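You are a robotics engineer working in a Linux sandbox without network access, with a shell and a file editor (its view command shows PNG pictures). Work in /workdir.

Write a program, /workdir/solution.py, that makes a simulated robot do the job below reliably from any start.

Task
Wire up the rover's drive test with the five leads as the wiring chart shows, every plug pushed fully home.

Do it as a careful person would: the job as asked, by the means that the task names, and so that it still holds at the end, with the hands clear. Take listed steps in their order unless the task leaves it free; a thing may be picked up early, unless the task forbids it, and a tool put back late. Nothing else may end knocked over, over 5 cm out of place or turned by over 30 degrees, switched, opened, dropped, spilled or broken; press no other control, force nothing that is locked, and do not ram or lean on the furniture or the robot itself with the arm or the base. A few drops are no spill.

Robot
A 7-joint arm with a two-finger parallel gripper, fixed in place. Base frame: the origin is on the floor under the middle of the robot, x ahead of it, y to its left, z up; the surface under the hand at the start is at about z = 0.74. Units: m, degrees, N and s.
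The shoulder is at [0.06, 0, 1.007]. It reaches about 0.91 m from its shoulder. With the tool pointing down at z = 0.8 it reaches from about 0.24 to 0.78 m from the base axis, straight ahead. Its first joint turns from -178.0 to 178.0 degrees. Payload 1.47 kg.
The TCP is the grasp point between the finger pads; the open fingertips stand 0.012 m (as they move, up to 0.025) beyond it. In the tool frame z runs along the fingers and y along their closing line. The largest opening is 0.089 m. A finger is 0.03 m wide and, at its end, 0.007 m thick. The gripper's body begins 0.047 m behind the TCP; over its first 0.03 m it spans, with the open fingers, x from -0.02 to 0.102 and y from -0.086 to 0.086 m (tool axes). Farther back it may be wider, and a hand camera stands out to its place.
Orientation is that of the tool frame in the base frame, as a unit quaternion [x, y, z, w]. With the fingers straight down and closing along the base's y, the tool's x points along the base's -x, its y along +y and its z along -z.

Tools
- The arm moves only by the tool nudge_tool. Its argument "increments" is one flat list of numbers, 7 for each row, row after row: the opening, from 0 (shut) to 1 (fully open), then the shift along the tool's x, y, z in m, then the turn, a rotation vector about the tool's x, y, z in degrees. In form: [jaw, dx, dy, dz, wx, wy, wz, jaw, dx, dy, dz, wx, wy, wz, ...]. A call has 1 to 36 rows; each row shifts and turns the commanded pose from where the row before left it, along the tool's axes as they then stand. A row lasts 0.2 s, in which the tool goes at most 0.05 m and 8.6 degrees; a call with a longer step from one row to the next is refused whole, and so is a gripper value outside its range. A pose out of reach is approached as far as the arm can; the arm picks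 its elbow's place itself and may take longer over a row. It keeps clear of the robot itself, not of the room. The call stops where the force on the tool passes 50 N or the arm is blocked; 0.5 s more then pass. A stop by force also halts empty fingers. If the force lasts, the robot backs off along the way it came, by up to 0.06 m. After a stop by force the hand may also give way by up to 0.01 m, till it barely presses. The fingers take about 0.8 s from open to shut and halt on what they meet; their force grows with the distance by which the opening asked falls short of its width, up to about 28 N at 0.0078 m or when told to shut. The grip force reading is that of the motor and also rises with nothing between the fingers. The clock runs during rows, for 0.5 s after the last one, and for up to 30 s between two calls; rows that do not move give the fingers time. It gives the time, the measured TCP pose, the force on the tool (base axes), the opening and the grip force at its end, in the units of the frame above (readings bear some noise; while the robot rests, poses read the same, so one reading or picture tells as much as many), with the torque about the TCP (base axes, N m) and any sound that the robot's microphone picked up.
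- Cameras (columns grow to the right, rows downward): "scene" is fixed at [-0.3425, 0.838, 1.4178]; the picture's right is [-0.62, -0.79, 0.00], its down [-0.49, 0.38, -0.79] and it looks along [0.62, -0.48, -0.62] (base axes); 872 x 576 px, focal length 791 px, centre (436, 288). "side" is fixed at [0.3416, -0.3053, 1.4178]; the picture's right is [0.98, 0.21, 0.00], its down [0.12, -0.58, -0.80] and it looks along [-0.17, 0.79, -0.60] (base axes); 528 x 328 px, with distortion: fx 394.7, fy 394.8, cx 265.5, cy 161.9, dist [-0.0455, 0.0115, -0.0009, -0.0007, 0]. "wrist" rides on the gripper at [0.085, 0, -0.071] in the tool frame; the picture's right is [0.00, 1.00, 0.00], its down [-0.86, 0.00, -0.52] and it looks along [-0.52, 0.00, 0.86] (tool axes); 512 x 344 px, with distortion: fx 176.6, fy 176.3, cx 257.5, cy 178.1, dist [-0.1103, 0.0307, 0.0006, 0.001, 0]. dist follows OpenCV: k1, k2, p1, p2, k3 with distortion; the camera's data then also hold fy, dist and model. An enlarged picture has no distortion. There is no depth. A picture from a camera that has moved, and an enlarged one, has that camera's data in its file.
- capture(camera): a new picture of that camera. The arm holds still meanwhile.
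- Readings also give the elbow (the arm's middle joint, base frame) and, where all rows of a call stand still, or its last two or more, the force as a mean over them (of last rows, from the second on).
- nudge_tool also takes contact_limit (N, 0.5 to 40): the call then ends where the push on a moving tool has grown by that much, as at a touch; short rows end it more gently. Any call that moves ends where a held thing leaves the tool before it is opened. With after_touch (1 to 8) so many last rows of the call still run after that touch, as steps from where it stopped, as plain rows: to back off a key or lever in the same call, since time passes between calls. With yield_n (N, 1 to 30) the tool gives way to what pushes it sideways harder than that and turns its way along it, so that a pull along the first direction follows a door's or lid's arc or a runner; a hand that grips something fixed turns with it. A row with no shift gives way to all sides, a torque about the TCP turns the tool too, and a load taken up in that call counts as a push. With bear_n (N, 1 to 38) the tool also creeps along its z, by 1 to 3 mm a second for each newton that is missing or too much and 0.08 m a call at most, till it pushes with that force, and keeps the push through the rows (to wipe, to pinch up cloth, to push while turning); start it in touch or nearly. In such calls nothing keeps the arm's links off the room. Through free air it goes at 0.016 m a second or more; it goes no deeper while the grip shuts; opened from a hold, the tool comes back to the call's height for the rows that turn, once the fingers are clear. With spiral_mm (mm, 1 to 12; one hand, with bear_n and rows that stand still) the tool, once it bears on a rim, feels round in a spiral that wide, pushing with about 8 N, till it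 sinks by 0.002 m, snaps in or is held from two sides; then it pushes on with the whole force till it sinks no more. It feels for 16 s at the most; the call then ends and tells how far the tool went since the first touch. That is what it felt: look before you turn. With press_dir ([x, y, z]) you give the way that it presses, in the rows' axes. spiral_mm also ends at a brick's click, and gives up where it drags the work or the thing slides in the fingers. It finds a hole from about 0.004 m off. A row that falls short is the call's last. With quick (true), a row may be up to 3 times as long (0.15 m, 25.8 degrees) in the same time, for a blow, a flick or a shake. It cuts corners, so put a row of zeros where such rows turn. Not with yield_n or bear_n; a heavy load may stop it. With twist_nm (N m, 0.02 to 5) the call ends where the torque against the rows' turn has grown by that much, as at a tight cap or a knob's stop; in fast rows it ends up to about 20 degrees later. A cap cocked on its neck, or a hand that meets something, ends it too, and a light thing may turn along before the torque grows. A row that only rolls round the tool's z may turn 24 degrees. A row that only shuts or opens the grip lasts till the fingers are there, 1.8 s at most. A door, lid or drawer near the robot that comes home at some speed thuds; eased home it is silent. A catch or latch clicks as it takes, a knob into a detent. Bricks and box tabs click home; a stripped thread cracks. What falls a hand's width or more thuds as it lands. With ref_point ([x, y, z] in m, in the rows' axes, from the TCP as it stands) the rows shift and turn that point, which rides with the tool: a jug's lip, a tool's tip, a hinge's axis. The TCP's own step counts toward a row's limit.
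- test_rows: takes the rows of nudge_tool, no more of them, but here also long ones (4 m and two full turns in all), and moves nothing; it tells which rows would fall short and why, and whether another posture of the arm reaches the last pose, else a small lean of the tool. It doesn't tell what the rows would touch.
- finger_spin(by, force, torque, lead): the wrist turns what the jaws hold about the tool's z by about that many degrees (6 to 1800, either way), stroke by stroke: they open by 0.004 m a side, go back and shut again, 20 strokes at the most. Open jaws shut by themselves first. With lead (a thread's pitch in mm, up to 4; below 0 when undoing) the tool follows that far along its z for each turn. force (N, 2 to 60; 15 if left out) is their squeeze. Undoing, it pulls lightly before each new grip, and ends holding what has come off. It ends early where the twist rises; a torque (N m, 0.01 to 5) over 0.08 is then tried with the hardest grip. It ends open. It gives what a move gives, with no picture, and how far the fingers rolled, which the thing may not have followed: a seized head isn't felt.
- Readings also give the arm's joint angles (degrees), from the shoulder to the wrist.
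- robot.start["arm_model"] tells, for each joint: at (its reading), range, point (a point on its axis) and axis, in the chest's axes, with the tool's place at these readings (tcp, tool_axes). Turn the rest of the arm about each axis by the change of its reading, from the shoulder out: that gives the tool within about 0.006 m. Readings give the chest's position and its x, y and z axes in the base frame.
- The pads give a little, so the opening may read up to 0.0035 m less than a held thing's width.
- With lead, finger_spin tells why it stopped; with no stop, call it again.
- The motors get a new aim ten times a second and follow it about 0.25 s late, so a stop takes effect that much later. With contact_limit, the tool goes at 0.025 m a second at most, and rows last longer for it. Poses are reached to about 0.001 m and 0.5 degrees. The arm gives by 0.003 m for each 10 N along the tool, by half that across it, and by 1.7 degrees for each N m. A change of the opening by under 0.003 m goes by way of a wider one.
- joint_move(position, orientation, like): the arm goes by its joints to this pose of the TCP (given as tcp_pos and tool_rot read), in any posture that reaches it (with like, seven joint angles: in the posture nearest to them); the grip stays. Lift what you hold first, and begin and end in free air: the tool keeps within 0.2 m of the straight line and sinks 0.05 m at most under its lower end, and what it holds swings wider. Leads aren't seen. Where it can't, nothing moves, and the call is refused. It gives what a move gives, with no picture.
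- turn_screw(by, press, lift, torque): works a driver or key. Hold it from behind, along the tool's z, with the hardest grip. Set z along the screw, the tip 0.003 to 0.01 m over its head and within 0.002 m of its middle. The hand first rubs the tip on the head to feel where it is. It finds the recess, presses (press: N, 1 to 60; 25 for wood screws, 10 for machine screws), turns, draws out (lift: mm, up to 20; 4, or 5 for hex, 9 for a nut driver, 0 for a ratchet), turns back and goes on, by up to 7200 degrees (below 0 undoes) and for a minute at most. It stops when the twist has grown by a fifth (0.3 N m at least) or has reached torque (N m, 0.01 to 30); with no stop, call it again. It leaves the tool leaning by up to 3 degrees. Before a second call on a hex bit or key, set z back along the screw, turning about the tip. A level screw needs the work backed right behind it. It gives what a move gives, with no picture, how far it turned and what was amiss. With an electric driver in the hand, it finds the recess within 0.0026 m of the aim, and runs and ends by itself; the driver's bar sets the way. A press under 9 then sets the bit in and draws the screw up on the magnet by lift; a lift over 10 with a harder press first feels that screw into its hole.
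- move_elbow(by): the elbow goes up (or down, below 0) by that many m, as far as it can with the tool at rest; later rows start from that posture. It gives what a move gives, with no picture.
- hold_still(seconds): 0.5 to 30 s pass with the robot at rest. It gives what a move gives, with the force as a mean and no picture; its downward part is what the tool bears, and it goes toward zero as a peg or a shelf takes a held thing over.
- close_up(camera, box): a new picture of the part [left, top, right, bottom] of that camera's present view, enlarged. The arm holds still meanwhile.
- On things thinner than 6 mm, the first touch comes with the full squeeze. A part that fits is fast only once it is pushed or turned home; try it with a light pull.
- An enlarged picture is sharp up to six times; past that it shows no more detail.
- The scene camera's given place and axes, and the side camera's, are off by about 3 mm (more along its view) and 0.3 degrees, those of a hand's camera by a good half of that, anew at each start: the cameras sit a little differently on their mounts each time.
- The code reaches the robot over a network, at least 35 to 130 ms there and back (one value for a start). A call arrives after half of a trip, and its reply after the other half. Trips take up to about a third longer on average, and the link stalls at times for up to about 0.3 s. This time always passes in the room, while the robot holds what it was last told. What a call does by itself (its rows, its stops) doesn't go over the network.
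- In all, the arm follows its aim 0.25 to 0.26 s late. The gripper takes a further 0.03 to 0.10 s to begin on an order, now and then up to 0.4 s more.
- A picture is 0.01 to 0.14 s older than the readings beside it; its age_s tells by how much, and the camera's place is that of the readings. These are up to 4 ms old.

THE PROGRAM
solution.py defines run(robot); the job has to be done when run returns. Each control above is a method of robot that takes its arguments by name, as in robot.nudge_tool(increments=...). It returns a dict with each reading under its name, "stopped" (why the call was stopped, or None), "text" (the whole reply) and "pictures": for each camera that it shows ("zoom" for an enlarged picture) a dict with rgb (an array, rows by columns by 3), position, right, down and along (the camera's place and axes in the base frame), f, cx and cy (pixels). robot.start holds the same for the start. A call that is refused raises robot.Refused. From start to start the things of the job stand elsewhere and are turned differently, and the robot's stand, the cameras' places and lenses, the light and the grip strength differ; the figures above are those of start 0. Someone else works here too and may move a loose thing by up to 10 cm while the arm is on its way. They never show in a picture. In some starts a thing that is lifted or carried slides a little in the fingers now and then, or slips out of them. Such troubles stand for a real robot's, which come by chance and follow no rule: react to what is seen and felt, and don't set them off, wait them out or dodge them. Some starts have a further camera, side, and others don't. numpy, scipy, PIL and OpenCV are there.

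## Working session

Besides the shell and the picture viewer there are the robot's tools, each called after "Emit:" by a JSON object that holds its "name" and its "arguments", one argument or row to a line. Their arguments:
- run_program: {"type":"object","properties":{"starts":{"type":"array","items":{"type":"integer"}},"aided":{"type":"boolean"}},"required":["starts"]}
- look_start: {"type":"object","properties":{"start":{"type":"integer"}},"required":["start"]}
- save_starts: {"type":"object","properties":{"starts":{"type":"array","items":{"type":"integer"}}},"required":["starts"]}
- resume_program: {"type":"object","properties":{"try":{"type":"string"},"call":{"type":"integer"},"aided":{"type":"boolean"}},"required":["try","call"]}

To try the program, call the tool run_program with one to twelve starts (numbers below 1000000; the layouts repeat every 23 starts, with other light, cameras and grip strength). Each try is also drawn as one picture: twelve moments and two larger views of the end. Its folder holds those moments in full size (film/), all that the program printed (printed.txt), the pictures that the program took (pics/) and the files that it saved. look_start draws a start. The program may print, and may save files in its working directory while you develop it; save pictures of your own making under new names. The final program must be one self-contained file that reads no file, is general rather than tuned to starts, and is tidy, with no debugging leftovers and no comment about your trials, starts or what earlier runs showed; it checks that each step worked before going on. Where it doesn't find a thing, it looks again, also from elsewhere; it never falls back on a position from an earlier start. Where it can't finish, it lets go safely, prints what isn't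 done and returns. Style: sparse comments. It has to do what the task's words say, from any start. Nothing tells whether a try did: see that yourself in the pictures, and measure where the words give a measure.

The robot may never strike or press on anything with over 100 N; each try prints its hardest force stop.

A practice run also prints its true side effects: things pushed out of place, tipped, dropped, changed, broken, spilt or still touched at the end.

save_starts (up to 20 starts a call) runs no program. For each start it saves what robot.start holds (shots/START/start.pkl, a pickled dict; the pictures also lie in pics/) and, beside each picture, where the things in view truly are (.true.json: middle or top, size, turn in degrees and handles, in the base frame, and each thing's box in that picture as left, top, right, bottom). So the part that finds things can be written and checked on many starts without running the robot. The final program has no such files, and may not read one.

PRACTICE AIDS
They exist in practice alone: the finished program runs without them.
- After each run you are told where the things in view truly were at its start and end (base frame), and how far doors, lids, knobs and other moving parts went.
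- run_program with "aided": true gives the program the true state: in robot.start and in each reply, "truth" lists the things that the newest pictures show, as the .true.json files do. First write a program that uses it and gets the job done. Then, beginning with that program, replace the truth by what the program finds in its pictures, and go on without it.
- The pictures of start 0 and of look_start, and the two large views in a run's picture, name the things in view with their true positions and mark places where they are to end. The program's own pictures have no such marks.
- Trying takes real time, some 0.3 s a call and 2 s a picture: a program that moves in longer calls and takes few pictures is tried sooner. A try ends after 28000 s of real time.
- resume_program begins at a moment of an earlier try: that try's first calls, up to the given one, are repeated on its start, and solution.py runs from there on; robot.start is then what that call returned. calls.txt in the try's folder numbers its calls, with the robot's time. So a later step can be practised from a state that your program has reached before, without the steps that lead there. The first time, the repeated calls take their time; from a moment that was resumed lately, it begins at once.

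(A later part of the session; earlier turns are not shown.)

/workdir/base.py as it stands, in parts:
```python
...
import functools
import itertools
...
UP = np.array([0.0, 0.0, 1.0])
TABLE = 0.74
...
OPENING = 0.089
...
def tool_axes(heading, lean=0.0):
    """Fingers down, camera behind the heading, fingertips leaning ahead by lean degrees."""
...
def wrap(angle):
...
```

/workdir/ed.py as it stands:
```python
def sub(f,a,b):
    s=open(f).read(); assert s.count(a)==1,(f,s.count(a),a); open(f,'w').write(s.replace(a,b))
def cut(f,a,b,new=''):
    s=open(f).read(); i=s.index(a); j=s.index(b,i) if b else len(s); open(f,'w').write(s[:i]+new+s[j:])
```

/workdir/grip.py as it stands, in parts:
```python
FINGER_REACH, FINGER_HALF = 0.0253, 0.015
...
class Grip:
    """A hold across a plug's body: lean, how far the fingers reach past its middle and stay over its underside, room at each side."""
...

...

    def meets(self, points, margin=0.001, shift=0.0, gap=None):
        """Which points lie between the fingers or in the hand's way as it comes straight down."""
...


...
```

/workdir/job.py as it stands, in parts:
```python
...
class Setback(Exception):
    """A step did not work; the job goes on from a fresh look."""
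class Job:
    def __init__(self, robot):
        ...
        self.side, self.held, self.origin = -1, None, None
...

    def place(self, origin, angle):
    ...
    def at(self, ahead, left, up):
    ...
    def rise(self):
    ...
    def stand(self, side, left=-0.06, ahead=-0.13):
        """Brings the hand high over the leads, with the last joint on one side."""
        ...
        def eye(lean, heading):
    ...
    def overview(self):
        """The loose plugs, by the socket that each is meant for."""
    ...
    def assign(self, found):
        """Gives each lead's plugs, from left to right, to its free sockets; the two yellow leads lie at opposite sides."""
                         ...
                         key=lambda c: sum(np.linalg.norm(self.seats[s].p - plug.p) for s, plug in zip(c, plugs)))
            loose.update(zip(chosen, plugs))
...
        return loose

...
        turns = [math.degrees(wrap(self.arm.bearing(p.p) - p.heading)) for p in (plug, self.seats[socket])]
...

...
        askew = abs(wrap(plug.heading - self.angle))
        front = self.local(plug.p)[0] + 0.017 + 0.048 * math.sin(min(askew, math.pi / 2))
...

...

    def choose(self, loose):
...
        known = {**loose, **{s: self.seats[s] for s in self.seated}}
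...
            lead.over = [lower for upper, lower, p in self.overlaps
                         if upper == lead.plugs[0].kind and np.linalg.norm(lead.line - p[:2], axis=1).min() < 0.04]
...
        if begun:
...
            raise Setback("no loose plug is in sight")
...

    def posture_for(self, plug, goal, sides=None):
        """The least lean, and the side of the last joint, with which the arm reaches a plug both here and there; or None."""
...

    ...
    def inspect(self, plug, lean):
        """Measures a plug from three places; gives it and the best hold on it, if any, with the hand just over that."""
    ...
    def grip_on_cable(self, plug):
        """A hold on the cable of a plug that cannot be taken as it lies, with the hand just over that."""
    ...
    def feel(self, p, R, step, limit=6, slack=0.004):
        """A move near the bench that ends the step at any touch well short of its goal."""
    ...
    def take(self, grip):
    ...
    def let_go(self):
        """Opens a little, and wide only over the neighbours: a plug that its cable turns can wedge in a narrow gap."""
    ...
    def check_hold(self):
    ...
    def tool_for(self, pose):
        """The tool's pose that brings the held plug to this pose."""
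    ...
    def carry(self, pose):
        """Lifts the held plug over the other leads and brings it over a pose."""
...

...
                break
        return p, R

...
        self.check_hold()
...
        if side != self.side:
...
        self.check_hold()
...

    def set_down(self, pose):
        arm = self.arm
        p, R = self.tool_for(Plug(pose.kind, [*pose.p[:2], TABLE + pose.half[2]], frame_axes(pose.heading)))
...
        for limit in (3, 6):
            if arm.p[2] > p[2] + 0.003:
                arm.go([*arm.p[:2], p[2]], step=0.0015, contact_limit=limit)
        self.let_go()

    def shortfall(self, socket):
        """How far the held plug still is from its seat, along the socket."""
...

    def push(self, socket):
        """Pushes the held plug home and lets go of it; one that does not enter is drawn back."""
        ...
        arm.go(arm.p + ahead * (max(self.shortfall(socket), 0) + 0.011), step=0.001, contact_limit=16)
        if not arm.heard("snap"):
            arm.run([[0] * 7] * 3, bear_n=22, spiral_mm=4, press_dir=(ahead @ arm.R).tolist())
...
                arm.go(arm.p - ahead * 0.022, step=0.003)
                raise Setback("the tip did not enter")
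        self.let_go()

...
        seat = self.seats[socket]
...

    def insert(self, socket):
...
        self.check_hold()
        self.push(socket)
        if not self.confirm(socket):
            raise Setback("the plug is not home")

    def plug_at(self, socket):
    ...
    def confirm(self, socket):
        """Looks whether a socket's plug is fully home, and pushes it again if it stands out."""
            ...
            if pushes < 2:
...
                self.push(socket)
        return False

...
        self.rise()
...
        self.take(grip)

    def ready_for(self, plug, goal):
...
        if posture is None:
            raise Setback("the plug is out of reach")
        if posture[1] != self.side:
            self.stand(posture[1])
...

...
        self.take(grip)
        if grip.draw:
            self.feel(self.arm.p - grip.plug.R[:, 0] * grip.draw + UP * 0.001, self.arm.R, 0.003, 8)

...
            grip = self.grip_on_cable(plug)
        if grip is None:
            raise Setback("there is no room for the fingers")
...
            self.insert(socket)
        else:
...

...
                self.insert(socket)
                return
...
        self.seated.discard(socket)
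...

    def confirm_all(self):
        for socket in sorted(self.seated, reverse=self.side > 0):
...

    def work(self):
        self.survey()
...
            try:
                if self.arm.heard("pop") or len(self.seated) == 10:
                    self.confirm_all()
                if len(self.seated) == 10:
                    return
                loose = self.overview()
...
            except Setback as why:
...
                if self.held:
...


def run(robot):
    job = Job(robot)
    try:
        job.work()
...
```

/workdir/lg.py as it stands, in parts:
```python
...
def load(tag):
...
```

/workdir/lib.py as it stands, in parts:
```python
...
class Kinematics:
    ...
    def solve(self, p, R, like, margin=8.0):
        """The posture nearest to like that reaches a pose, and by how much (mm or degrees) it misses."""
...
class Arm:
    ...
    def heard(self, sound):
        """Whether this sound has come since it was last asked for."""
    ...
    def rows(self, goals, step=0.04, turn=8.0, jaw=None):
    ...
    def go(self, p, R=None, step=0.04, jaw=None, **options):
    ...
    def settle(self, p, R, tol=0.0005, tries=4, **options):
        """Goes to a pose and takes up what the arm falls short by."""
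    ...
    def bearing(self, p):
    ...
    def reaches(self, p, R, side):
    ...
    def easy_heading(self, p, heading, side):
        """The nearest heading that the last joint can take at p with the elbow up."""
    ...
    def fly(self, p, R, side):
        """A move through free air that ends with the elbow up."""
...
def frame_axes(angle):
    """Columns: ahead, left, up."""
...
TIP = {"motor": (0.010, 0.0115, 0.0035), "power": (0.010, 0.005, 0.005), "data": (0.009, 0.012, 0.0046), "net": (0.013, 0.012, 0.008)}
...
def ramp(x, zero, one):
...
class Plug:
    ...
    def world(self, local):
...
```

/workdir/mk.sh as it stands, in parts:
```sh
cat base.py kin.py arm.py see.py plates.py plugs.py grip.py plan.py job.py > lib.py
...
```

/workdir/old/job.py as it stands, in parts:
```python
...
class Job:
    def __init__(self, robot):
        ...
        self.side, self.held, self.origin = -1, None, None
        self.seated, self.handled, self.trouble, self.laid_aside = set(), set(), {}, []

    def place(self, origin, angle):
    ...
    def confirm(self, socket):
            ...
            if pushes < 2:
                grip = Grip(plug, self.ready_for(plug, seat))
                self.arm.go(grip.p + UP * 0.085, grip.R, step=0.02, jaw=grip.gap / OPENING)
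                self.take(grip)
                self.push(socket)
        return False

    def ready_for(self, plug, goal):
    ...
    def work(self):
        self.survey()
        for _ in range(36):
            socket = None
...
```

View /workdir/v/a.png

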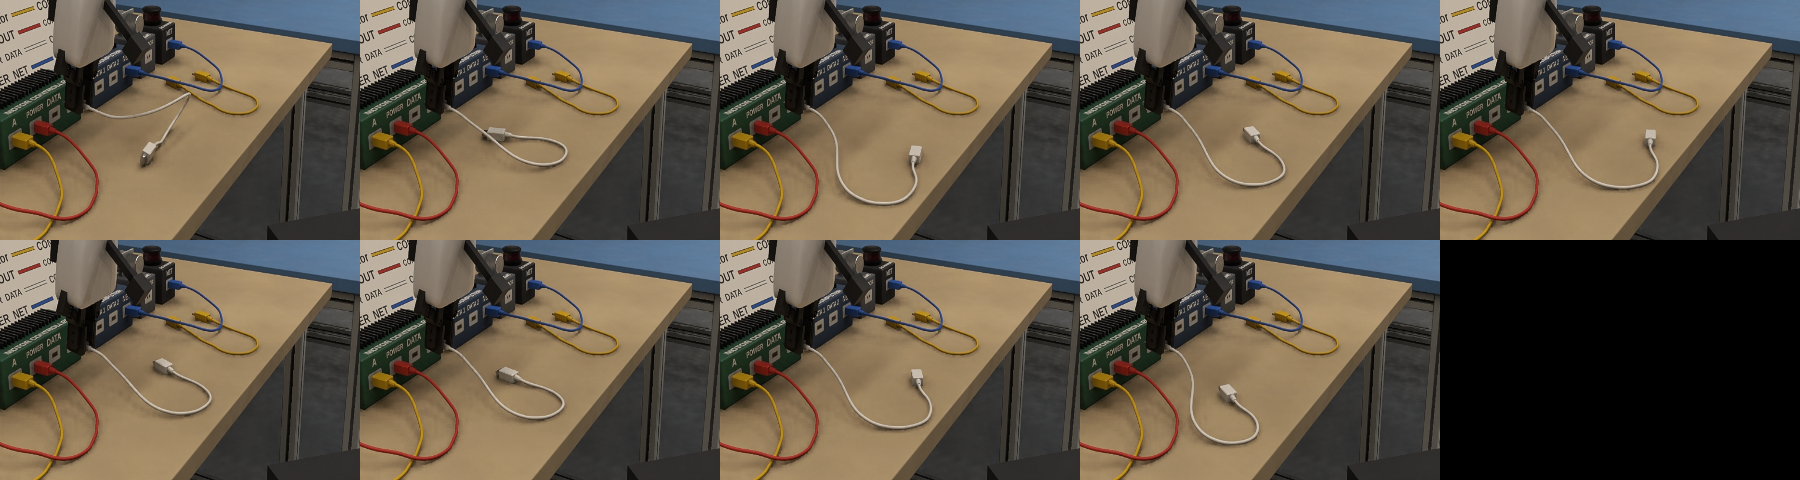

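```bash
cd /workdir && mkdir -p old && cp plan.py job.py grip.py old/
cat > plan.py <<'E'


SOCKETS = [("LEFT motor", "motor"), ("BATTERY OUT", "power"), ("BATTERY CHARGE", "power"), ("CONTROLLER A", "motor"),
           ("CONTROLLER POWER", "power"), ("CONTROLLER DATA", "data"), ("CONTROLLER B", "motor"), ("COMPUTER DATA 1", "data"),
           ("COMPUTER DATA 2", "data"), ("COMPUTER NET", "net"), ("RIGHT motor", "motor"), ("SCANNER NET", "net")]
CHART = [(0, 3), (1, 4), (5, 8), (9, 11), (6, 10)]
MATE = {a: b for pair in CHART for a, b in (pair, pair[::-1])}
CABLE, LINKS = 0.338, 17


def drape(left, right):
    """Points along the springy U-shaped cable between two plugs."""
    step = CABLE / LINKS
    rest = np.clip((0.1 - np.abs(np.linspace(-CABLE / 2, CABLE / 2, LINKS + 1))) / step + 0.5, 0, 1)
    rest *= math.pi / rest.sum()
    sums = np.tril(np.ones((LINKS + 1, LINKS + 1)))
    arms = np.array([np.r_[np.full(LINKS, step), last] for last in (0.012, 0.036)])
    start, goal = left.world([-0.024, 0, 0])[:2], right.world([[-0.012, 0, 0], [0.012, 0, 0]])[:, :2]
    bends = rest.copy()
    for _ in range(14):
        angles = left.heading + math.pi + sums @ bends
        ways = np.column_stack([np.cos(angles), np.sin(angles)])
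        J = np.vstack([(arms * -ways[:, 1]) @ sums, (arms * ways[:, 0]) @ sums])
        change = np.linalg.solve(np.eye(LINKS + 1) + 30000 * J.T @ J, rest - bends + 30000 * J.T @ (goal - start - arms @ ways).T.ravel())
        bends += change / max(1, np.abs(sums @ change).max() / 0.5)
    return start + np.cumsum(np.repeat(ways[:-1], 4, axis=0) * step / 4, axis=0)


class Lead:
    """A lead as it lies or will lie; its ends are listed from left to right."""

    def __init__(self, plugs, seated):
        self.plugs, self.seated, self.line, self.over = plugs, seated, drape(*plugs), []
        taut = all(seated) and np.linalg.norm(plugs[0].p - plugs[1].p) > 0.7 * CABLE
        self.halves = []
        for plug, fixed, half in zip(plugs, seated, (self.line[:2 * LINKS], self.line[:2 * LINKS - 1:-1])):
            body = plug.world(np.linspace(-0.018, 0.016, 6)[:, None] * [1, 0, 0])[:, :2]
            harm = np.r_[np.full(6, 4.0 if fixed else 2.0), np.full(len(half), 2.0 if taut else 1.0 if any(seated) else 0.3)]
            harm[6:12] = np.maximum(harm[6:12], 3.0 * fixed)
            radius = np.r_[np.full(6, 0.008 if fixed else 0.003), np.full(len(half), 0.002 * any(seated))]
            self.halves.append((np.vstack([body, half]), radius, harm))

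    def hinders(self, plug, ends=(0, 1), doubt=0.012, least=0.0):
        """How much this lead is in the way of fingers that take the plug."""
        points, radius, harm = (np.concatenate(v) for v in zip(*(self.halves[e] for e in ends)))
        local = (points - plug.p[:2]) @ frame_axes(plug.heading)[:2, :2]
        outside = np.abs(local + [0.004, 0]) - [0.015, 0.019]
        gap = np.linalg.norm(np.maximum(outside, 0), axis=1) + np.minimum(outside.max(1), 0) - radius
        return (np.maximum(harm, least) * ramp(gap, doubt, -0.006)).max()

    def weighs_on(self, lead):
        """How much it matters that this lead lies across another that is lifted."""
        if all(self.seated):
            return 0.15 * (np.linalg.norm(self.line[:, None] - lead.line, axis=2).min() < 0.005)
        return 0.5 * (lead.plugs[0].kind in self.over)


def crowding(poses, leads):
    """How much the leads would be in the way at each pose at which a plug might come to lie."""
    return np.array([sum(lead.hinders(pose, doubt=0.03, least=0.7) for lead in leads) for pose in poses])


def first_plug(leads, seats, landings, dislike):
    """The socket to begin with, such that each lead in its turn has a free plug to be lifted by and a free place for the other."""
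    finished = {pair: Lead([seats[s] for s in pair], [True, True]) for pair in leads}

    @functools.lru_cache(None)
    def hindrance(pair, end, other):
        lead = leads[pair]
        return other.hinders(lead.plugs[end]) + other.weighs_on(lead) + 0.6 * crowding(landings[pair[end]][0], [other])

    @functools.lru_cache(None)
    def best(waiting):
        choices = []
        for pair, end in itertools.product(waiting, (0, 1)):
            lead, socket = leads[pair], pair[end]
            others = [(leads if p in waiting else finished)[p] for p in leads if p != pair]
            cost = (sum(hindrance(pair, end, other) for other in others) + 0.6 * landings[socket][1]).min()
            cost += lead.hinders(lead.plugs[end], [1 - end]) + dislike(lead.plugs[end], socket)
            choices.append((cost + 0.95 * best(waiting - {pair})[0], socket))
        return min(choices, default=(0, None))

    return best(frozenset(pair for pair, lead in leads.items() if not any(lead.seated)))[1]
E
python3 - <<'E'
from ed import *
sub('job.py','''        self.seated, self.handled, self.trouble, self.laid_aside = set(), set(), {}, []
''','''        self.seated, self.trouble, self.landed = set(), collections.Counter(), []
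''')
sub('base.py','import functools','import collections\nimport functools')
cut('job.py','            loose.update(zip(chosen, plugs))\n','    def posture_for','''            loose.update(zip(chosen, plugs))
        for a, b in CHART:
            if a in loose and b in loose and (loose[a].p - loose[b].p) @ sum(frame_axes(loose[s].heading)[:, 1] for s in (a, b)) < 0:
                loose[a], loose[b] = loose[b], loose[a]
        return loose

    def wrist_turn(self, plug, socket):
        """How far the last joint must go into its dead zone to bring a plug to a socket."""
        turns = [math.degrees(wrap(self.arm.bearing(p.p) - p.heading)) for p in (plug, self.seats[socket])]
        return min(-min(turns), max(turns))

    def dislike(self, plug, socket):
        """The cost of taking a plug that lies askew, close to the units or badly seen, or that gave trouble before."""
        askew = abs(wrap(plug.heading - self.angle))
        front = self.local(plug.p)[0] + 0.017 + 0.048 * math.sin(min(askew, math.pi / 2))
        return (0.15 * ramp(self.wrist_turn(plug, socket), 14, 22) + 0.5 * ramp(askew, 0.9, 2.2) + 2 * ramp(front, -0.006, 0.004)
                + ramp(plug.score, 0.72, 0.4) + self.trouble[socket])

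    def landings(self, socket):
        """Poses at which the other plug can come down when this socket's goes first, and their costs."""
        way, left = math.copysign(1, socket - MATE[socket]), self.local(self.seats[socket].p)[1]
        poses = [Plug(self.seats[socket].kind, self.at(-back, left + way * aside, 0.0065), frame_axes(self.angle + way * 13.6 * (back - 0.13)))
                 for back in np.arange(0.11, 0.201, 0.015) for aside in np.arange(0.055, 0.131, 0.015)]
        costs = [1.2 * min(ramp(self.wrist_turn(pose, MATE[socket]), 0, 22), 1) ** 2 + 0.4 * ramp(abs(wrap(pose.heading - self.angle)), 0.1, 1.1)
                 + sum(ramp(np.linalg.norm(pose.p - p), 0.035, 0.01) for s, p in self.landed if s == socket) for pose in poses]
        return poses, np.array(costs)

    def choose(self, loose):
        """The socket whose plug goes next: a lead that is begun is finished first."""
        known = {**loose, **{s: self.seats[s] for s in self.seated}}
        self.leads = {pair: Lead([known[s] for s in pair], [s in self.seated for s in pair]) for pair in CHART if all(s in known for s in pair)}
        for lead in self.leads.values():
            lead.over = [lower for upper, lower, p in self.overlaps
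                         if upper == lead.plugs[0].kind and np.linalg.norm(lead.line - p[:2], axis=1).min() < 0.04]
        begun = [MATE[s] for s in self.seated if MATE[s] not in self.seated]
        if begun:
            return min(begun, key=self.trouble.__getitem__)
        socket = first_plug(self.leads, self.seats, {s: self.landings(s) for s in loose}, self.dislike)
        if socket is None and not loose:
            raise Setback("no loose plug is in sight")
        return min(loose, key=self.trouble.__getitem__) if socket is None else socket

    def others(self, socket):
        return [lead for pair, lead in self.leads.items() if socket not in pair]

    def landing(self, socket):
        poses, costs = self.landings(socket)
        pose = poses[(costs + crowding(poses, self.others(socket))).argmin()]
        self.landed.append((socket, pose.p))
        return pose.p

    def free_spot(self, socket):
        """A clear pose on the bench before a socket."""
        left = self.local(self.seats[socket].p)[1]
        shifts = [(x, y) for x in (-0.07, -0.09, -0.11) for y in np.arange(-0.06, 0.061, 0.015)]
        poses = [Plug(self.seats[socket].kind, self.at(x, left + y, 0.0065), self.A) for x, y in shifts]
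        return poses[(crowding(poses, self.others(socket)) + 3 * np.linalg.norm(shifts, axis=1)).argmin()]

''')
cut('job.py','    def set_down(self','    def shortfall','''    def hang_pose(self, spot, socket, length):
        """The tool's pose from which the lead's free end hangs just over a spot."""
        for lean in (30, 20, 40, 10, 50, 60):
            heading = self.arm.easy_heading(spot, self.angle, self.side)
            p = spot + frame_axes(heading) @ [0.07 - 0.001 * lean, math.copysign(0.022 - 0.0004 * lean, MATE[socket] - socket), 0]
            p, R = np.r_[p[:2], TABLE + length + 0.06], tool_axes(heading, lean)
            if self.arm.reaches(p, R, self.side):
                break
        return p, R

    def hoist(self, socket, goal, landing):
        """Lifts the held plug till its lead hangs clear of all others, and brings it down over a goal with its other plug on a landing."""
        arm, lead = self.arm, self.leads.get(tuple(sorted((socket, MATE[socket]))))
        length = 0.39 + min(0.0, (arm.R[:, 2] * FINGER_REACH @ arm.R - self.held.p) @ self.held.R[:, 0] + 0.02)
        ahead, left, _ = self.local(np.r_[lead.line.mean(0), TABLE] if lead else arm.p)
        self.feel(np.r_[arm.p[:2], TABLE + 0.08], arm.R, 0.005, 8, 0.01)
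        self.feel(*self.hang_pose(self.at(np.clip(ahead, -0.19, -0.12), left, 0), socket, length), 0.015, 6, 0.04)
        self.check_hold()
        side = (self.posture_for(goal, goal, [self.side]) or self.posture_for(goal, goal) or (0, self.side))[1]
        if side != self.side:
            self.side = side
            arm.fly(*self.hang_pose(self.at(np.clip(ahead, -0.19, -0.12), left, 0), socket, length), side)
        p, R = self.hang_pose(landing, socket, length)
        arm.go(p, R, step=0.012)
        arm.take(self.robot.hold_still(seconds=5))
        self.check_hold()
        arm.run(arm.rows([(p - UP * 0.12, R), self.tool_for(Plug(goal.kind, [*goal.p[:2], TABLE + 0.07], goal.R))], 0.01))
        self.trouble[socket] = self.trouble[MATE[socket]] = 0

    def set_down(self, pose):
        arm = self.arm
        p, R = self.tool_for(Plug(pose.kind, [*pose.p[:2], TABLE + pose.half[2]], frame_axes(pose.heading)))
        arm.run(arm.rows([(np.r_[arm.p[:2], max(p[2] + 0.05, arm.p[2])], arm.R), (p + UP * 0.05, R), (p + UP * 0.012, R)], 0.005), contact_limit=8)
        for limit in (3, 6):
            if arm.p[2] > p[2] + 0.003:
                arm.go([*arm.p[:2], p[2]], step=0.0015, contact_limit=limit)
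        self.let_go()

''')
sub('job.py','''        if not arm.heard("snap"):
            arm.run([[0] * 7] * 3, bear_n=22, spiral_mm=4, press_dir=(ahead @ arm.R).tolist())
        if self.shortfall(socket) > 0.004:
            arm.go(arm.p - ahead * 0.022, step=0.003)
            raise Setback("the tip did not enter")
''','''        if not arm.heard("snap"):
            arm.run([[0] * 7] * 3, bear_n=22, spiral_mm=4, press_dir=(ahead @ arm.R).tolist())
            if not arm.heard("snap") and self.shortfall(socket) > 0.004:
                arm.go(arm.p - ahead * 0.022, step=0.003)
                raise Setback("the tip did not enter")
''')
sub('job.py','''    def insert(self, socket):
        seat = self.seats[socket]
        far, near = (Plug(seat.kind, seat.world([-TIP[seat.kind][0] - gap, 0, 0]), seat.R) for gap in (0.015, 0.004))
        self.carry(far)
        self.feel(*self.tool_for(far), 0.005, 8)
        self.arm.settle(*self.tool_for(near), contact_limit=8)
        self.check_hold()
        self.push(socket)
''','''    def before(self, socket, gap=0.015):
        """The pose of a plug whose tip is this far from a socket."""
        seat = self.seats[socket]
        return Plug(seat.kind, seat.world([-TIP[seat.kind][0] - gap, 0, 0]), seat.R)

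    def insert(self, socket):
        self.carry(self.before(socket))
        self.feel(*self.tool_for(self.before(socket)), 0.005, 8)
        self.arm.settle(*self.tool_for(self.before(socket, 0.004)), contact_limit=8)
        self.check_hold()
        self.push(socket)
        if not self.confirm(socket):
            raise Setback("the plug is not home")
''')
cut('job.py','    def ready_for(self','    def confirm_all','''    def ready_for(self, plug, goal):
        """Turns the wrist to the side from which it takes a plug, and if it can a goal too; gives the lean for that."""
        posture = self.posture_for(plug, goal) or self.posture_for(plug, plug)
        if posture is None:
            raise Setback("the plug is out of reach")
        if posture[1] != self.side:
            self.stand(posture[1])
        return max(posture[0], (self.posture_for(goal, goal) or posture)[0])

    def pick(self, grip):
        self.take(grip)
        if grip.draw:
            self.feel(self.arm.p - grip.plug.R[:, 0] * grip.draw + UP * 0.001, self.arm.R, 0.003, 8)

    def begin(self, plug, socket):
        """Lifts a lead by one plug and seats that; with a hold that won't do for seating, it lays the lead down afresh."""
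        plug, grip = self.inspect(plug, self.ready_for(plug, self.seats[socket]))
        if self.trouble[socket] % 2 and (grip is None or self.trouble[socket] > 1):
            grip = self.grip_on_cable(plug)
        if grip is None:
            raise Setback("there is no room for the fingers")
        self.pick(grip)
        if grip.seats():
            self.hoist(socket, self.before(socket), self.landing(socket))
            self.insert(socket)
        else:
            spot = self.free_spot(socket)
            self.hoist(socket, spot, spot.world([-0.07, math.copysign(0.08, socket - MATE[socket]), 0]))
            self.set_down(spot)

    def finish(self, plug, socket):
        """Seats a lead's second plug; where that lies badly, pulls out the first one and lays the lead afresh."""
        if plug and self.trouble[socket] < 2 and self.posture_for(plug, self.seats[socket]):
            plug, grip = self.inspect(plug, self.ready_for(plug, self.seats[socket]))
            if grip and grip.seats() and self.posture_for(plug, self.seats[socket], [self.side]):
                self.pick(grip)
                self.insert(socket)
                return
        self.socket = socket = MATE[socket]
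        self.take_standing(self.seats[socket], socket)
        self.seated.discard(socket)
        self.feel(self.arm.p - self.A[:, 0] * 0.03, self.arm.R, 0.003, 25)
        self.arm.heard("pop")
        self.hoist(socket, self.before(socket), self.landing(socket))
        self.insert(socket)

''')
sub('job.py','''                grip = Grip(plug, self.ready_for(plug, seat))
                self.arm.go(grip.p + UP * 0.085, grip.R, step=0.02, jaw=grip.gap / OPENING)
                self.take(grip)
                self.push(socket)
        return False
''','''                self.socket = socket
                self.take_standing(plug, socket)
                self.push(socket)
        return False

    def take_standing(self, plug, socket):
        """Takes hold of a plug that stands in a socket."""
        grip = Grip(plug, self.ready_for(plug, self.seats[socket]))
        self.rise()
        self.arm.fly(grip.p + UP * 0.11, grip.R, self.side)
        self.arm.go(grip.p + UP * 0.06, grip.R, step=0.01, jaw=grip.gap / OPENING)
        self.take(grip)
''')
cut('job.py','        for _ in range(36):','\n\ndef run(','''        for _ in range(40):
            self.socket = None
            try:
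                if self.arm.heard("pop") or len(self.seated) == 10:
                    self.confirm_all()
                if len(self.seated) == 10:
                    return
                loose = self.overview()
                self.socket = socket = self.choose(loose)
                (self.finish if MATE[socket] in self.seated else self.begin)(loose.get(socket), socket)
            except Setback as why:
                print(why if self.socket is None else f"{SOCKETS[self.socket][0]}: {why}")
                self.trouble[self.socket] += 1
                if self.held:
                    self.set_down(self.free_spot(self.socket))
''')
sub('grip.py','''    def meets(self''','''    def seats(self):
        """Whether the plug can be pushed home in this hold."""
        return 0 < self.front < self.plug.half[0] and abs(self.plug.roll) < 35 and abs(self.plug.pitch) < 30

    def meets(self''')
E
sh mk.sh
cat > t2.py <<'E'
from t7 import *
import time
LEFTS=np.array([293,202,154,72,26,-20,-66,-146,-192,-238,-322,-412])*.001
j,_=mkjob('014_start3',3); ims=[]
for s,(o,P) in enumerate(pickle.load(open('lay.pkl','rb'))):
    j.arm=Arm(types.SimpleNamespace(start=pickle.load(open(f'shots/{s}/start.pkl','rb'))))
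    j.place(o,math.radians(45)); j.seated=set(); j.trouble=collections.Counter(); j.landed=[]; j.overlaps=[]
    j.seats=[Plug(k,j.at(-.014,l,.032),j.A) for (_,k),l in zip(SOCKETS,LEFTS)]
    loose=j.assign([Plug(*p,.8) for p in P])
    t=time.time(); log=[]
    while loose:
        sock=j.choose(loose); oth=j.others(sock)
        h=sum(l.hinders(loose[sock]) for l in oth)+j.dislike(loose[sock],sock)
        poses,costs=j.landings(sock); cr=crowding(poses,oth); i=(costs+cr).argmin(); pose=poses[i]
        ok=j.posture_for(pose,j.seats[MATE[sock]]); flip=j.posture_for(loose[sock],j.seats[sock]) is None
        j.side=j.posture_for(j.before(sock),j.before(sock))[1]; p,R=j.hang_pose(pose.p,sock,.39)
        log.append(f"{sock}({h:.1f},{cr[i]:.1f},{costs[i]:.1f})"+('' if ok else 'X')+('f' if flip else '')+('' if j.arm.reaches(p,R,j.side) else 'U')+('' if abs(R[2,2]+.866)<.01 else 'L%.0f'%math.degrees(math.acos(-R[2,2]))))
        for x in (sock,MATE[sock]): j.seated.add(x); loose.pop(x)
    print(s,' '.join(log),'%.1fs'%(time.time()-t),flush=True)
E
timeout 560 python3 t2.py
```

```text
0 1(0.0,0.0,0.0) 9(0.0,0.0,0.0) 0(0.0,0.0,0.0) 6(0.0,0.0,0.0) 5(0.0,0.0,0.1) 1.6s
1 1(0.0,0.0,0.0) 6(0.0,0.0,0.0) 0(0.0,0.0,0.0) 9(0.1,0.0,0.0) 5(0.0,0.1,0.0) 1.4s
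2 11(0.0,0.1,0.1) 6(0.0,0.0,0.0) 8(0.0,0.0,0.0) 1(0.0,0.0,0.0) 0(0.0,0.0,0.0) 1.5s
3 11(0.0,0.0,0.0) 8(0.0,0.0,0.0) 1(0.0,0.0,0.0) 0(0.0,0.0,0.0)L40 6(0.0,0.3,0.1) 2.0s
4 6(0.0,0.0,0.0) 9(0.0,0.0,0.0) 8(0.0,0.0,0.0) 1(0.0,0.0,0.0) 0(0.0,0.0,0.0) 1.5s
5 5(0.0,0.0,0.0) 1(0.0,0.0,0.0) 10(0.0,0.0,0.0) 0(0.0,0.0,0.0) 11(0.1,0.0,0.0) 1.6s
6 1(0.0,0.0,0.0) 10(0.0,0.0,0.0) 9(0.0,0.0,0.0) 5(0.0,0.1,0.0) 0(0.0,0.0,0.0) 1.5s
7 1(0.0,0.0,0.0) 8(0.0,0.0,0.0) 11(0.0,0.0,0.0) 0(0.0,0.0,0.0) 6(0.0,0.3,0.1) 1.7s
8 1(0.0,0.0,0.0) 6(0.0,0.0,0.0) 0(0.0,0.0,0.0) 11(0.0,0.0,0.0) 5(0.0,0.1,0.0) 1.4s
9 6(0.0,0.3,0.1) 9(0.0,0.0,0.0) 5(0.0,0.0,0.1) 1(0.0,0.0,0.0) 0(0.0,0.0,0.0)L40 2.1s
10 0(0.0,0.0,0.0) 10(0.0,0.0,0.1) 1(0.0,0.0,0.1) 9(0.3,0.0,0.0) 5(0.0,0.0,0.2) 1.4s
11 10(0.0,0.0,0.0) 9(0.0,0.0,0.0) 8(0.0,0.0,0.0) 1(0.0,0.0,0.0) 0(0.0,0.0,0.0) 1.4s
12 1(0.0,0.0,0.0) 0(0.0,0.0,0.0) 9(0.0,0.0,0.0) 6(0.0,0.0,0.0) 8(0.0,0.0,0.1) 1.4s
13 0(0.0,0.0,0.0) 6(0.0,0.0,0.1) 11(0.0,0.0,0.0) 5(0.0,0.0,0.7) 1(0.0,0.0,0.1) 1.3s
14 0(0.0,0.0,0.0) 10(0.0,0.0,0.0) 9(0.0,0.0,0.0) 8(0.0,0.0,0.1) 1(0.0,0.0,0.1) 1.3s
15 1(0.0,0.0,0.0) 0(0.0,0.0,0.0) 11(0.0,0.1,0.1) 10(0.4,0.0,0.0) 8(0.0,0.0,0.0) 1.4s
16 3(0.0,0.0,0.0) 11(0.0,0.0,0.0) 6(0.0,0.0,0.0) 4(0.0,0.0,0.3) 5(0.0,0.1,0.0) 1.6s
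17 4(0.0,0.0,0.0) 0(0.0,0.0,0.0) 11(0.0,0.0,0.2) 5(0.0,0.0,0.0) 6(0.5,0.3,0.1) 1.3s
18 1(0.0,0.0,0.0) 9(0.0,0.0,0.0) 6(0.0,0.0,0.0) 0(0.0,0.0,0.0) 8(0.0,0.0,0.0) 1.3s
19 1(0.0,0.0,0.0) 11(0.0,0.0,0.0) 0(0.0,0.0,0.0) 10(0.0,0.0,0.0) 5(0.0,0.1,0.0) 1.5s
20 1(0.0,0.0,0.0) 0(0.0,0.0,0.0)L40 11(0.0,0.0,0.3) 5(0.0,0.0,0.0) 6(0.1,0.3,0.1) 1.6s
21 1(0.0,0.0,0.0) 0(0.0,0.0,0.0) 8(0.0,0.0,0.1) 10(0.0,0.0,0.0) 11(0.0,0.0,0.0) 0.9s
22 11(0.0,0.1,0.0) 10(0.0,0.0,0.0) 5(0.0,0.0,0.1) 1(0.0,0.0,0.0) 0(0.0,0.0,0.0) 1.2s
```

```bash
cd /workdir && ls && cat mk.sh && wc -l *.py && cat dev.py
```

```text
arm.py
base.py
brief.sh
dbg.py
dev.py
dims.py
ed.py
exp.py
flat.py
grip.py
job.py
job_old.py
kin.py
lay.pkl
lg.py
lib.py
mk.sh
mont.py
ns.py
old
pics
pics.py
plan.py
plates.py
plugs.py
res.py
rod.py
runs
see.py
shots
showpk.py
solution.py
start0
t1.py
t10.py
t2.py
t3.py
t4.py
t5.py
t6.py
t7.py
t8.py
t9.py
tb.py
topall.py
v
x1.py
cat base.py kin.py arm.py see.py plates.py plugs.py grip.py plan.py job.py > lib.py
cat lib.py dev.py > solution.py
   108 arm.py
    62 base.py
    10 dbg.py
   115 dev.py
    45 dims.py
     4 ed.py
    54 exp.py
    17 flat.py
   118 grip.py
   464 job.py
   257 job_old.py
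    25 kin.py
    27 lg.py
  1268 lib.py
    10 mont.py
    13 ns.py
    15 pics.py
    83 plan.py
    92 plates.py
   241 plugs.py
    36 res.py
    69 rod.py
    75 see.py
     7 showpk.py
  1383 solution.py
    16 t1.py
    12 t10.py
    19 t2.py
    11 t3.py
    29 t4.py
    15 t5.py
    16 t6.py
    15 t7.py
    14 t8.py
    16 t9.py
    42 tb.py
    14 topall.py
    25 x1.py
  4842 total


import pickle, traceback, sys, io
BUF = io.StringIO()
np.set_printoptions(suppress=True, linewidth=220, precision=1)
LOG = {"views": []}
NAMES = {"motor": "yellow motor plug", "power": "red power plug", "data": "white data plug", "net": "blue network plug"}


class Proxy:
    def __init__(self, robot):
        self._r, self.start, self.Refused, self.n, self.truth, self.heard, self.verbose = robot, robot.start, robot.Refused, 0, None, [], False

    def __getattr__(self, name):
        f = getattr(self._r, name)
        def call(**k):
            try:
                r = f(**k)
            except self.Refused as e:
                print("    refused", name, str(e)[:100]); raise
            self.n += 1
            if r.get("truth") is not None: self.truth = r["truth"]
            if r.get("heard"): self.heard.append(r["heard"])
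            if "spiral_mm" in k: print("    SPIRAL", r["text"][:420].replace("\n", " "))
            if r.get("stopped") or r.get("heard"): print("    #%d" % self.n, name, str(r.get("stopped"))[:60], r.get("heard"), r.get("contact_force"))
            return r
        return call


def true_plug(j, kind, p):
    t = j.robot.truth
    if not t: return None
    t = t["things"] if isinstance(t, dict) else t
    c = [x for x in t if x["name"] == NAMES[kind]]
    return min(c, key=lambda x: np.linalg.norm(x["centre"] - p)) if c else None


def versus(j, plug):
    t = true_plug(j, plug.kind, plug.p)
    if t is None: return ""
    mid = plug.world([(TIP[plug.kind][0] - 0.010) / 2, 0, 0])
    return "true-est %s yaw %.0f tilt %s z %s" % ((t["centre"] - mid) @ frame_axes(plug.heading) * 1000, (t.get("yaw", 0) + 90 - math.degrees(plug.heading) + 90) % 180 - 90, t.get("tilt"), t.get("foot_top_z"))


def hook(name, after):
    old = getattr(Job, name)
    def new(self, *a, **k):
        r = old(self, *a, **k)
        after(self, r, *a)
        return r
    setattr(Job, name, new)


def desc(j, p):
    return "%s %s y%.0f p%.0f r%.0f s%.2f" % (p.kind, j.local(p.p) * 1000, math.degrees(wrap(p.heading - j.angle)), *np.degrees(np.arcsin(p.R[2, :2])), p.score)


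def now(j):
    return Plug(j.held.kind, j.arm.p + j.arm.R @ j.held.p, j.arm.R @ j.held.R)


def on_hand(j, v):
    LOG["views"][-1]["held"] = (j.held.kind, j.held.p, j.held.R); LOG["views"][-1]["truth"] = true_plug(j, j.held.kind, now(j).p)
    print("   hand #%d" % j.robot.n, "gap %.1f" % (j.arm.last["finger_gap"] * 1000), "F", j.arm.last["contact_force"] @ j.A, "q", j.arm.q[[2, 3, 6]], versus(j, now(j)))


hook("survey", lambda j, r: (LOG.update(lens=j.arm.lens_error, start=dict({k: v for k, v in j.robot.start.items() if k != "pictures"}, pictures={"wrist": {k: v for k, v in j.robot.start["pictures"]["wrist"].items() if k != "rgb"}}), origin=j.origin, angle=j.angle, tint=j.tint, seats=[s.p for s in j.seats]), print("survey", j.origin * 1000, math.degrees(j.angle), j.arm.lens_error * 1000)))
hook("overview", lambda j, r: print("#%d t%.0f over" % (j.robot.n, j.arm.last["clock"]), " ".join("%d:(%.0f,%.0f,%.0f,%.2f)" % (s, *j.local(p.p)[:2] * 1000, math.degrees(wrap(p.heading - j.angle)), p.score) for s, p in r.items())))
hook("choose", lambda j, r, loose: print(" ->", r[0], SOCKETS[r[0]][0], "aside " + desc(j, r[1]) if r[1] else ""))
hook("ready_for", lambda j, r, *a: print("   lean", r, "side", j.side))
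hook("take", lambda j, r, *a: print("   closed #%d gap %.1f" % (j.robot.n, j.arm.last["finger_gap"] * 1000), j.arm.q[[2, 3, 6]]))
hook("inspect", lambda j, r, *a: print("   insp #%d" % j.robot.n, desc(j, r[0]), versus(j, r[0]), *(lambda g: ("gap %.1f" % (g.gap * 1000), "off", (g.p - Grip(g.plug, a[1]).p) @ frame_axes(g.plug.heading) * 1000, "SWEEP %s" % (g.sweep[1] @ frame_axes(g.plug.heading) * 1000) if g.sweep else "", "DRAW %.0f" % (g.draw * 1000) if g.draw else "") if g else ["NOGRIP"])(r[1])))
hook("grip_on_cable", lambda j, g, *a: print("   CABLE #%d" % j.robot.n, desc(j, g.plug), g.front))
hook("free_spot", lambda j, p, *a: print("   FREE", desc(j, p)))
OFFSETS = []
_push = Job.push


def push(self, socket):
    if OFFSETS:
        o = np.array([0, *OFFSETS.pop(0)]) * 0.001
        print("   OFFSET", o * 1000)
        self.arm.settle(self.arm.p + self.A @ o, self.arm.R)
    on_hand(self, self.arm.close_up(self.arm.p + self.held.world(SIGNS * [0.032, 0.015, 0.01]) @ self.arm.R.T))
    return _push(self, socket)


Job.push = push

hook("shortfall", lambda j, r, s: print("   short #%d" % j.robot.n, (now(j).p - j.seats[s].p) @ j.A * 1000, "F", j.arm.last["contact_force"] @ j.A) if LOG.get("sn") != j.robot.n and not LOG.update(sn=j.robot.n) else None)
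hook("plug_at", lambda j, f, s: print("   seat %d #%d" % (s, j.robot.n), *(((f.p - j.seats[s].p) @ j.A * 1000, "s%.2f" % f.score) if f else ["NONE"]), versus(j, j.seats[s])))
_close = Arm.close_up


def close_up(self, points):
    v = _close(self, points)
    LOG["views"].append(dict({k: x for k, x in vars(v).items() if k != "rgb"}, n=self.robot.n, truth_all=self.robot.truth))
    return v


Arm.close_up = close_up
_run = run


def run(robot):
    OUT, sys.stdout = sys.stdout, BUF
    try:
        _run(Proxy(robot))
    except Exception:
        traceback.print_exc(file=sys.stdout)
    pickle.dump(LOG, open("log.pkl", "wb"))
    sys.stdout = OUT
    open("dev.txt", "w").write(BUF.getvalue())
    print("\n".join(l[:100] for l in BUF.getvalue().splitlines() if l and l[0] not in " #s")[-400:])
```

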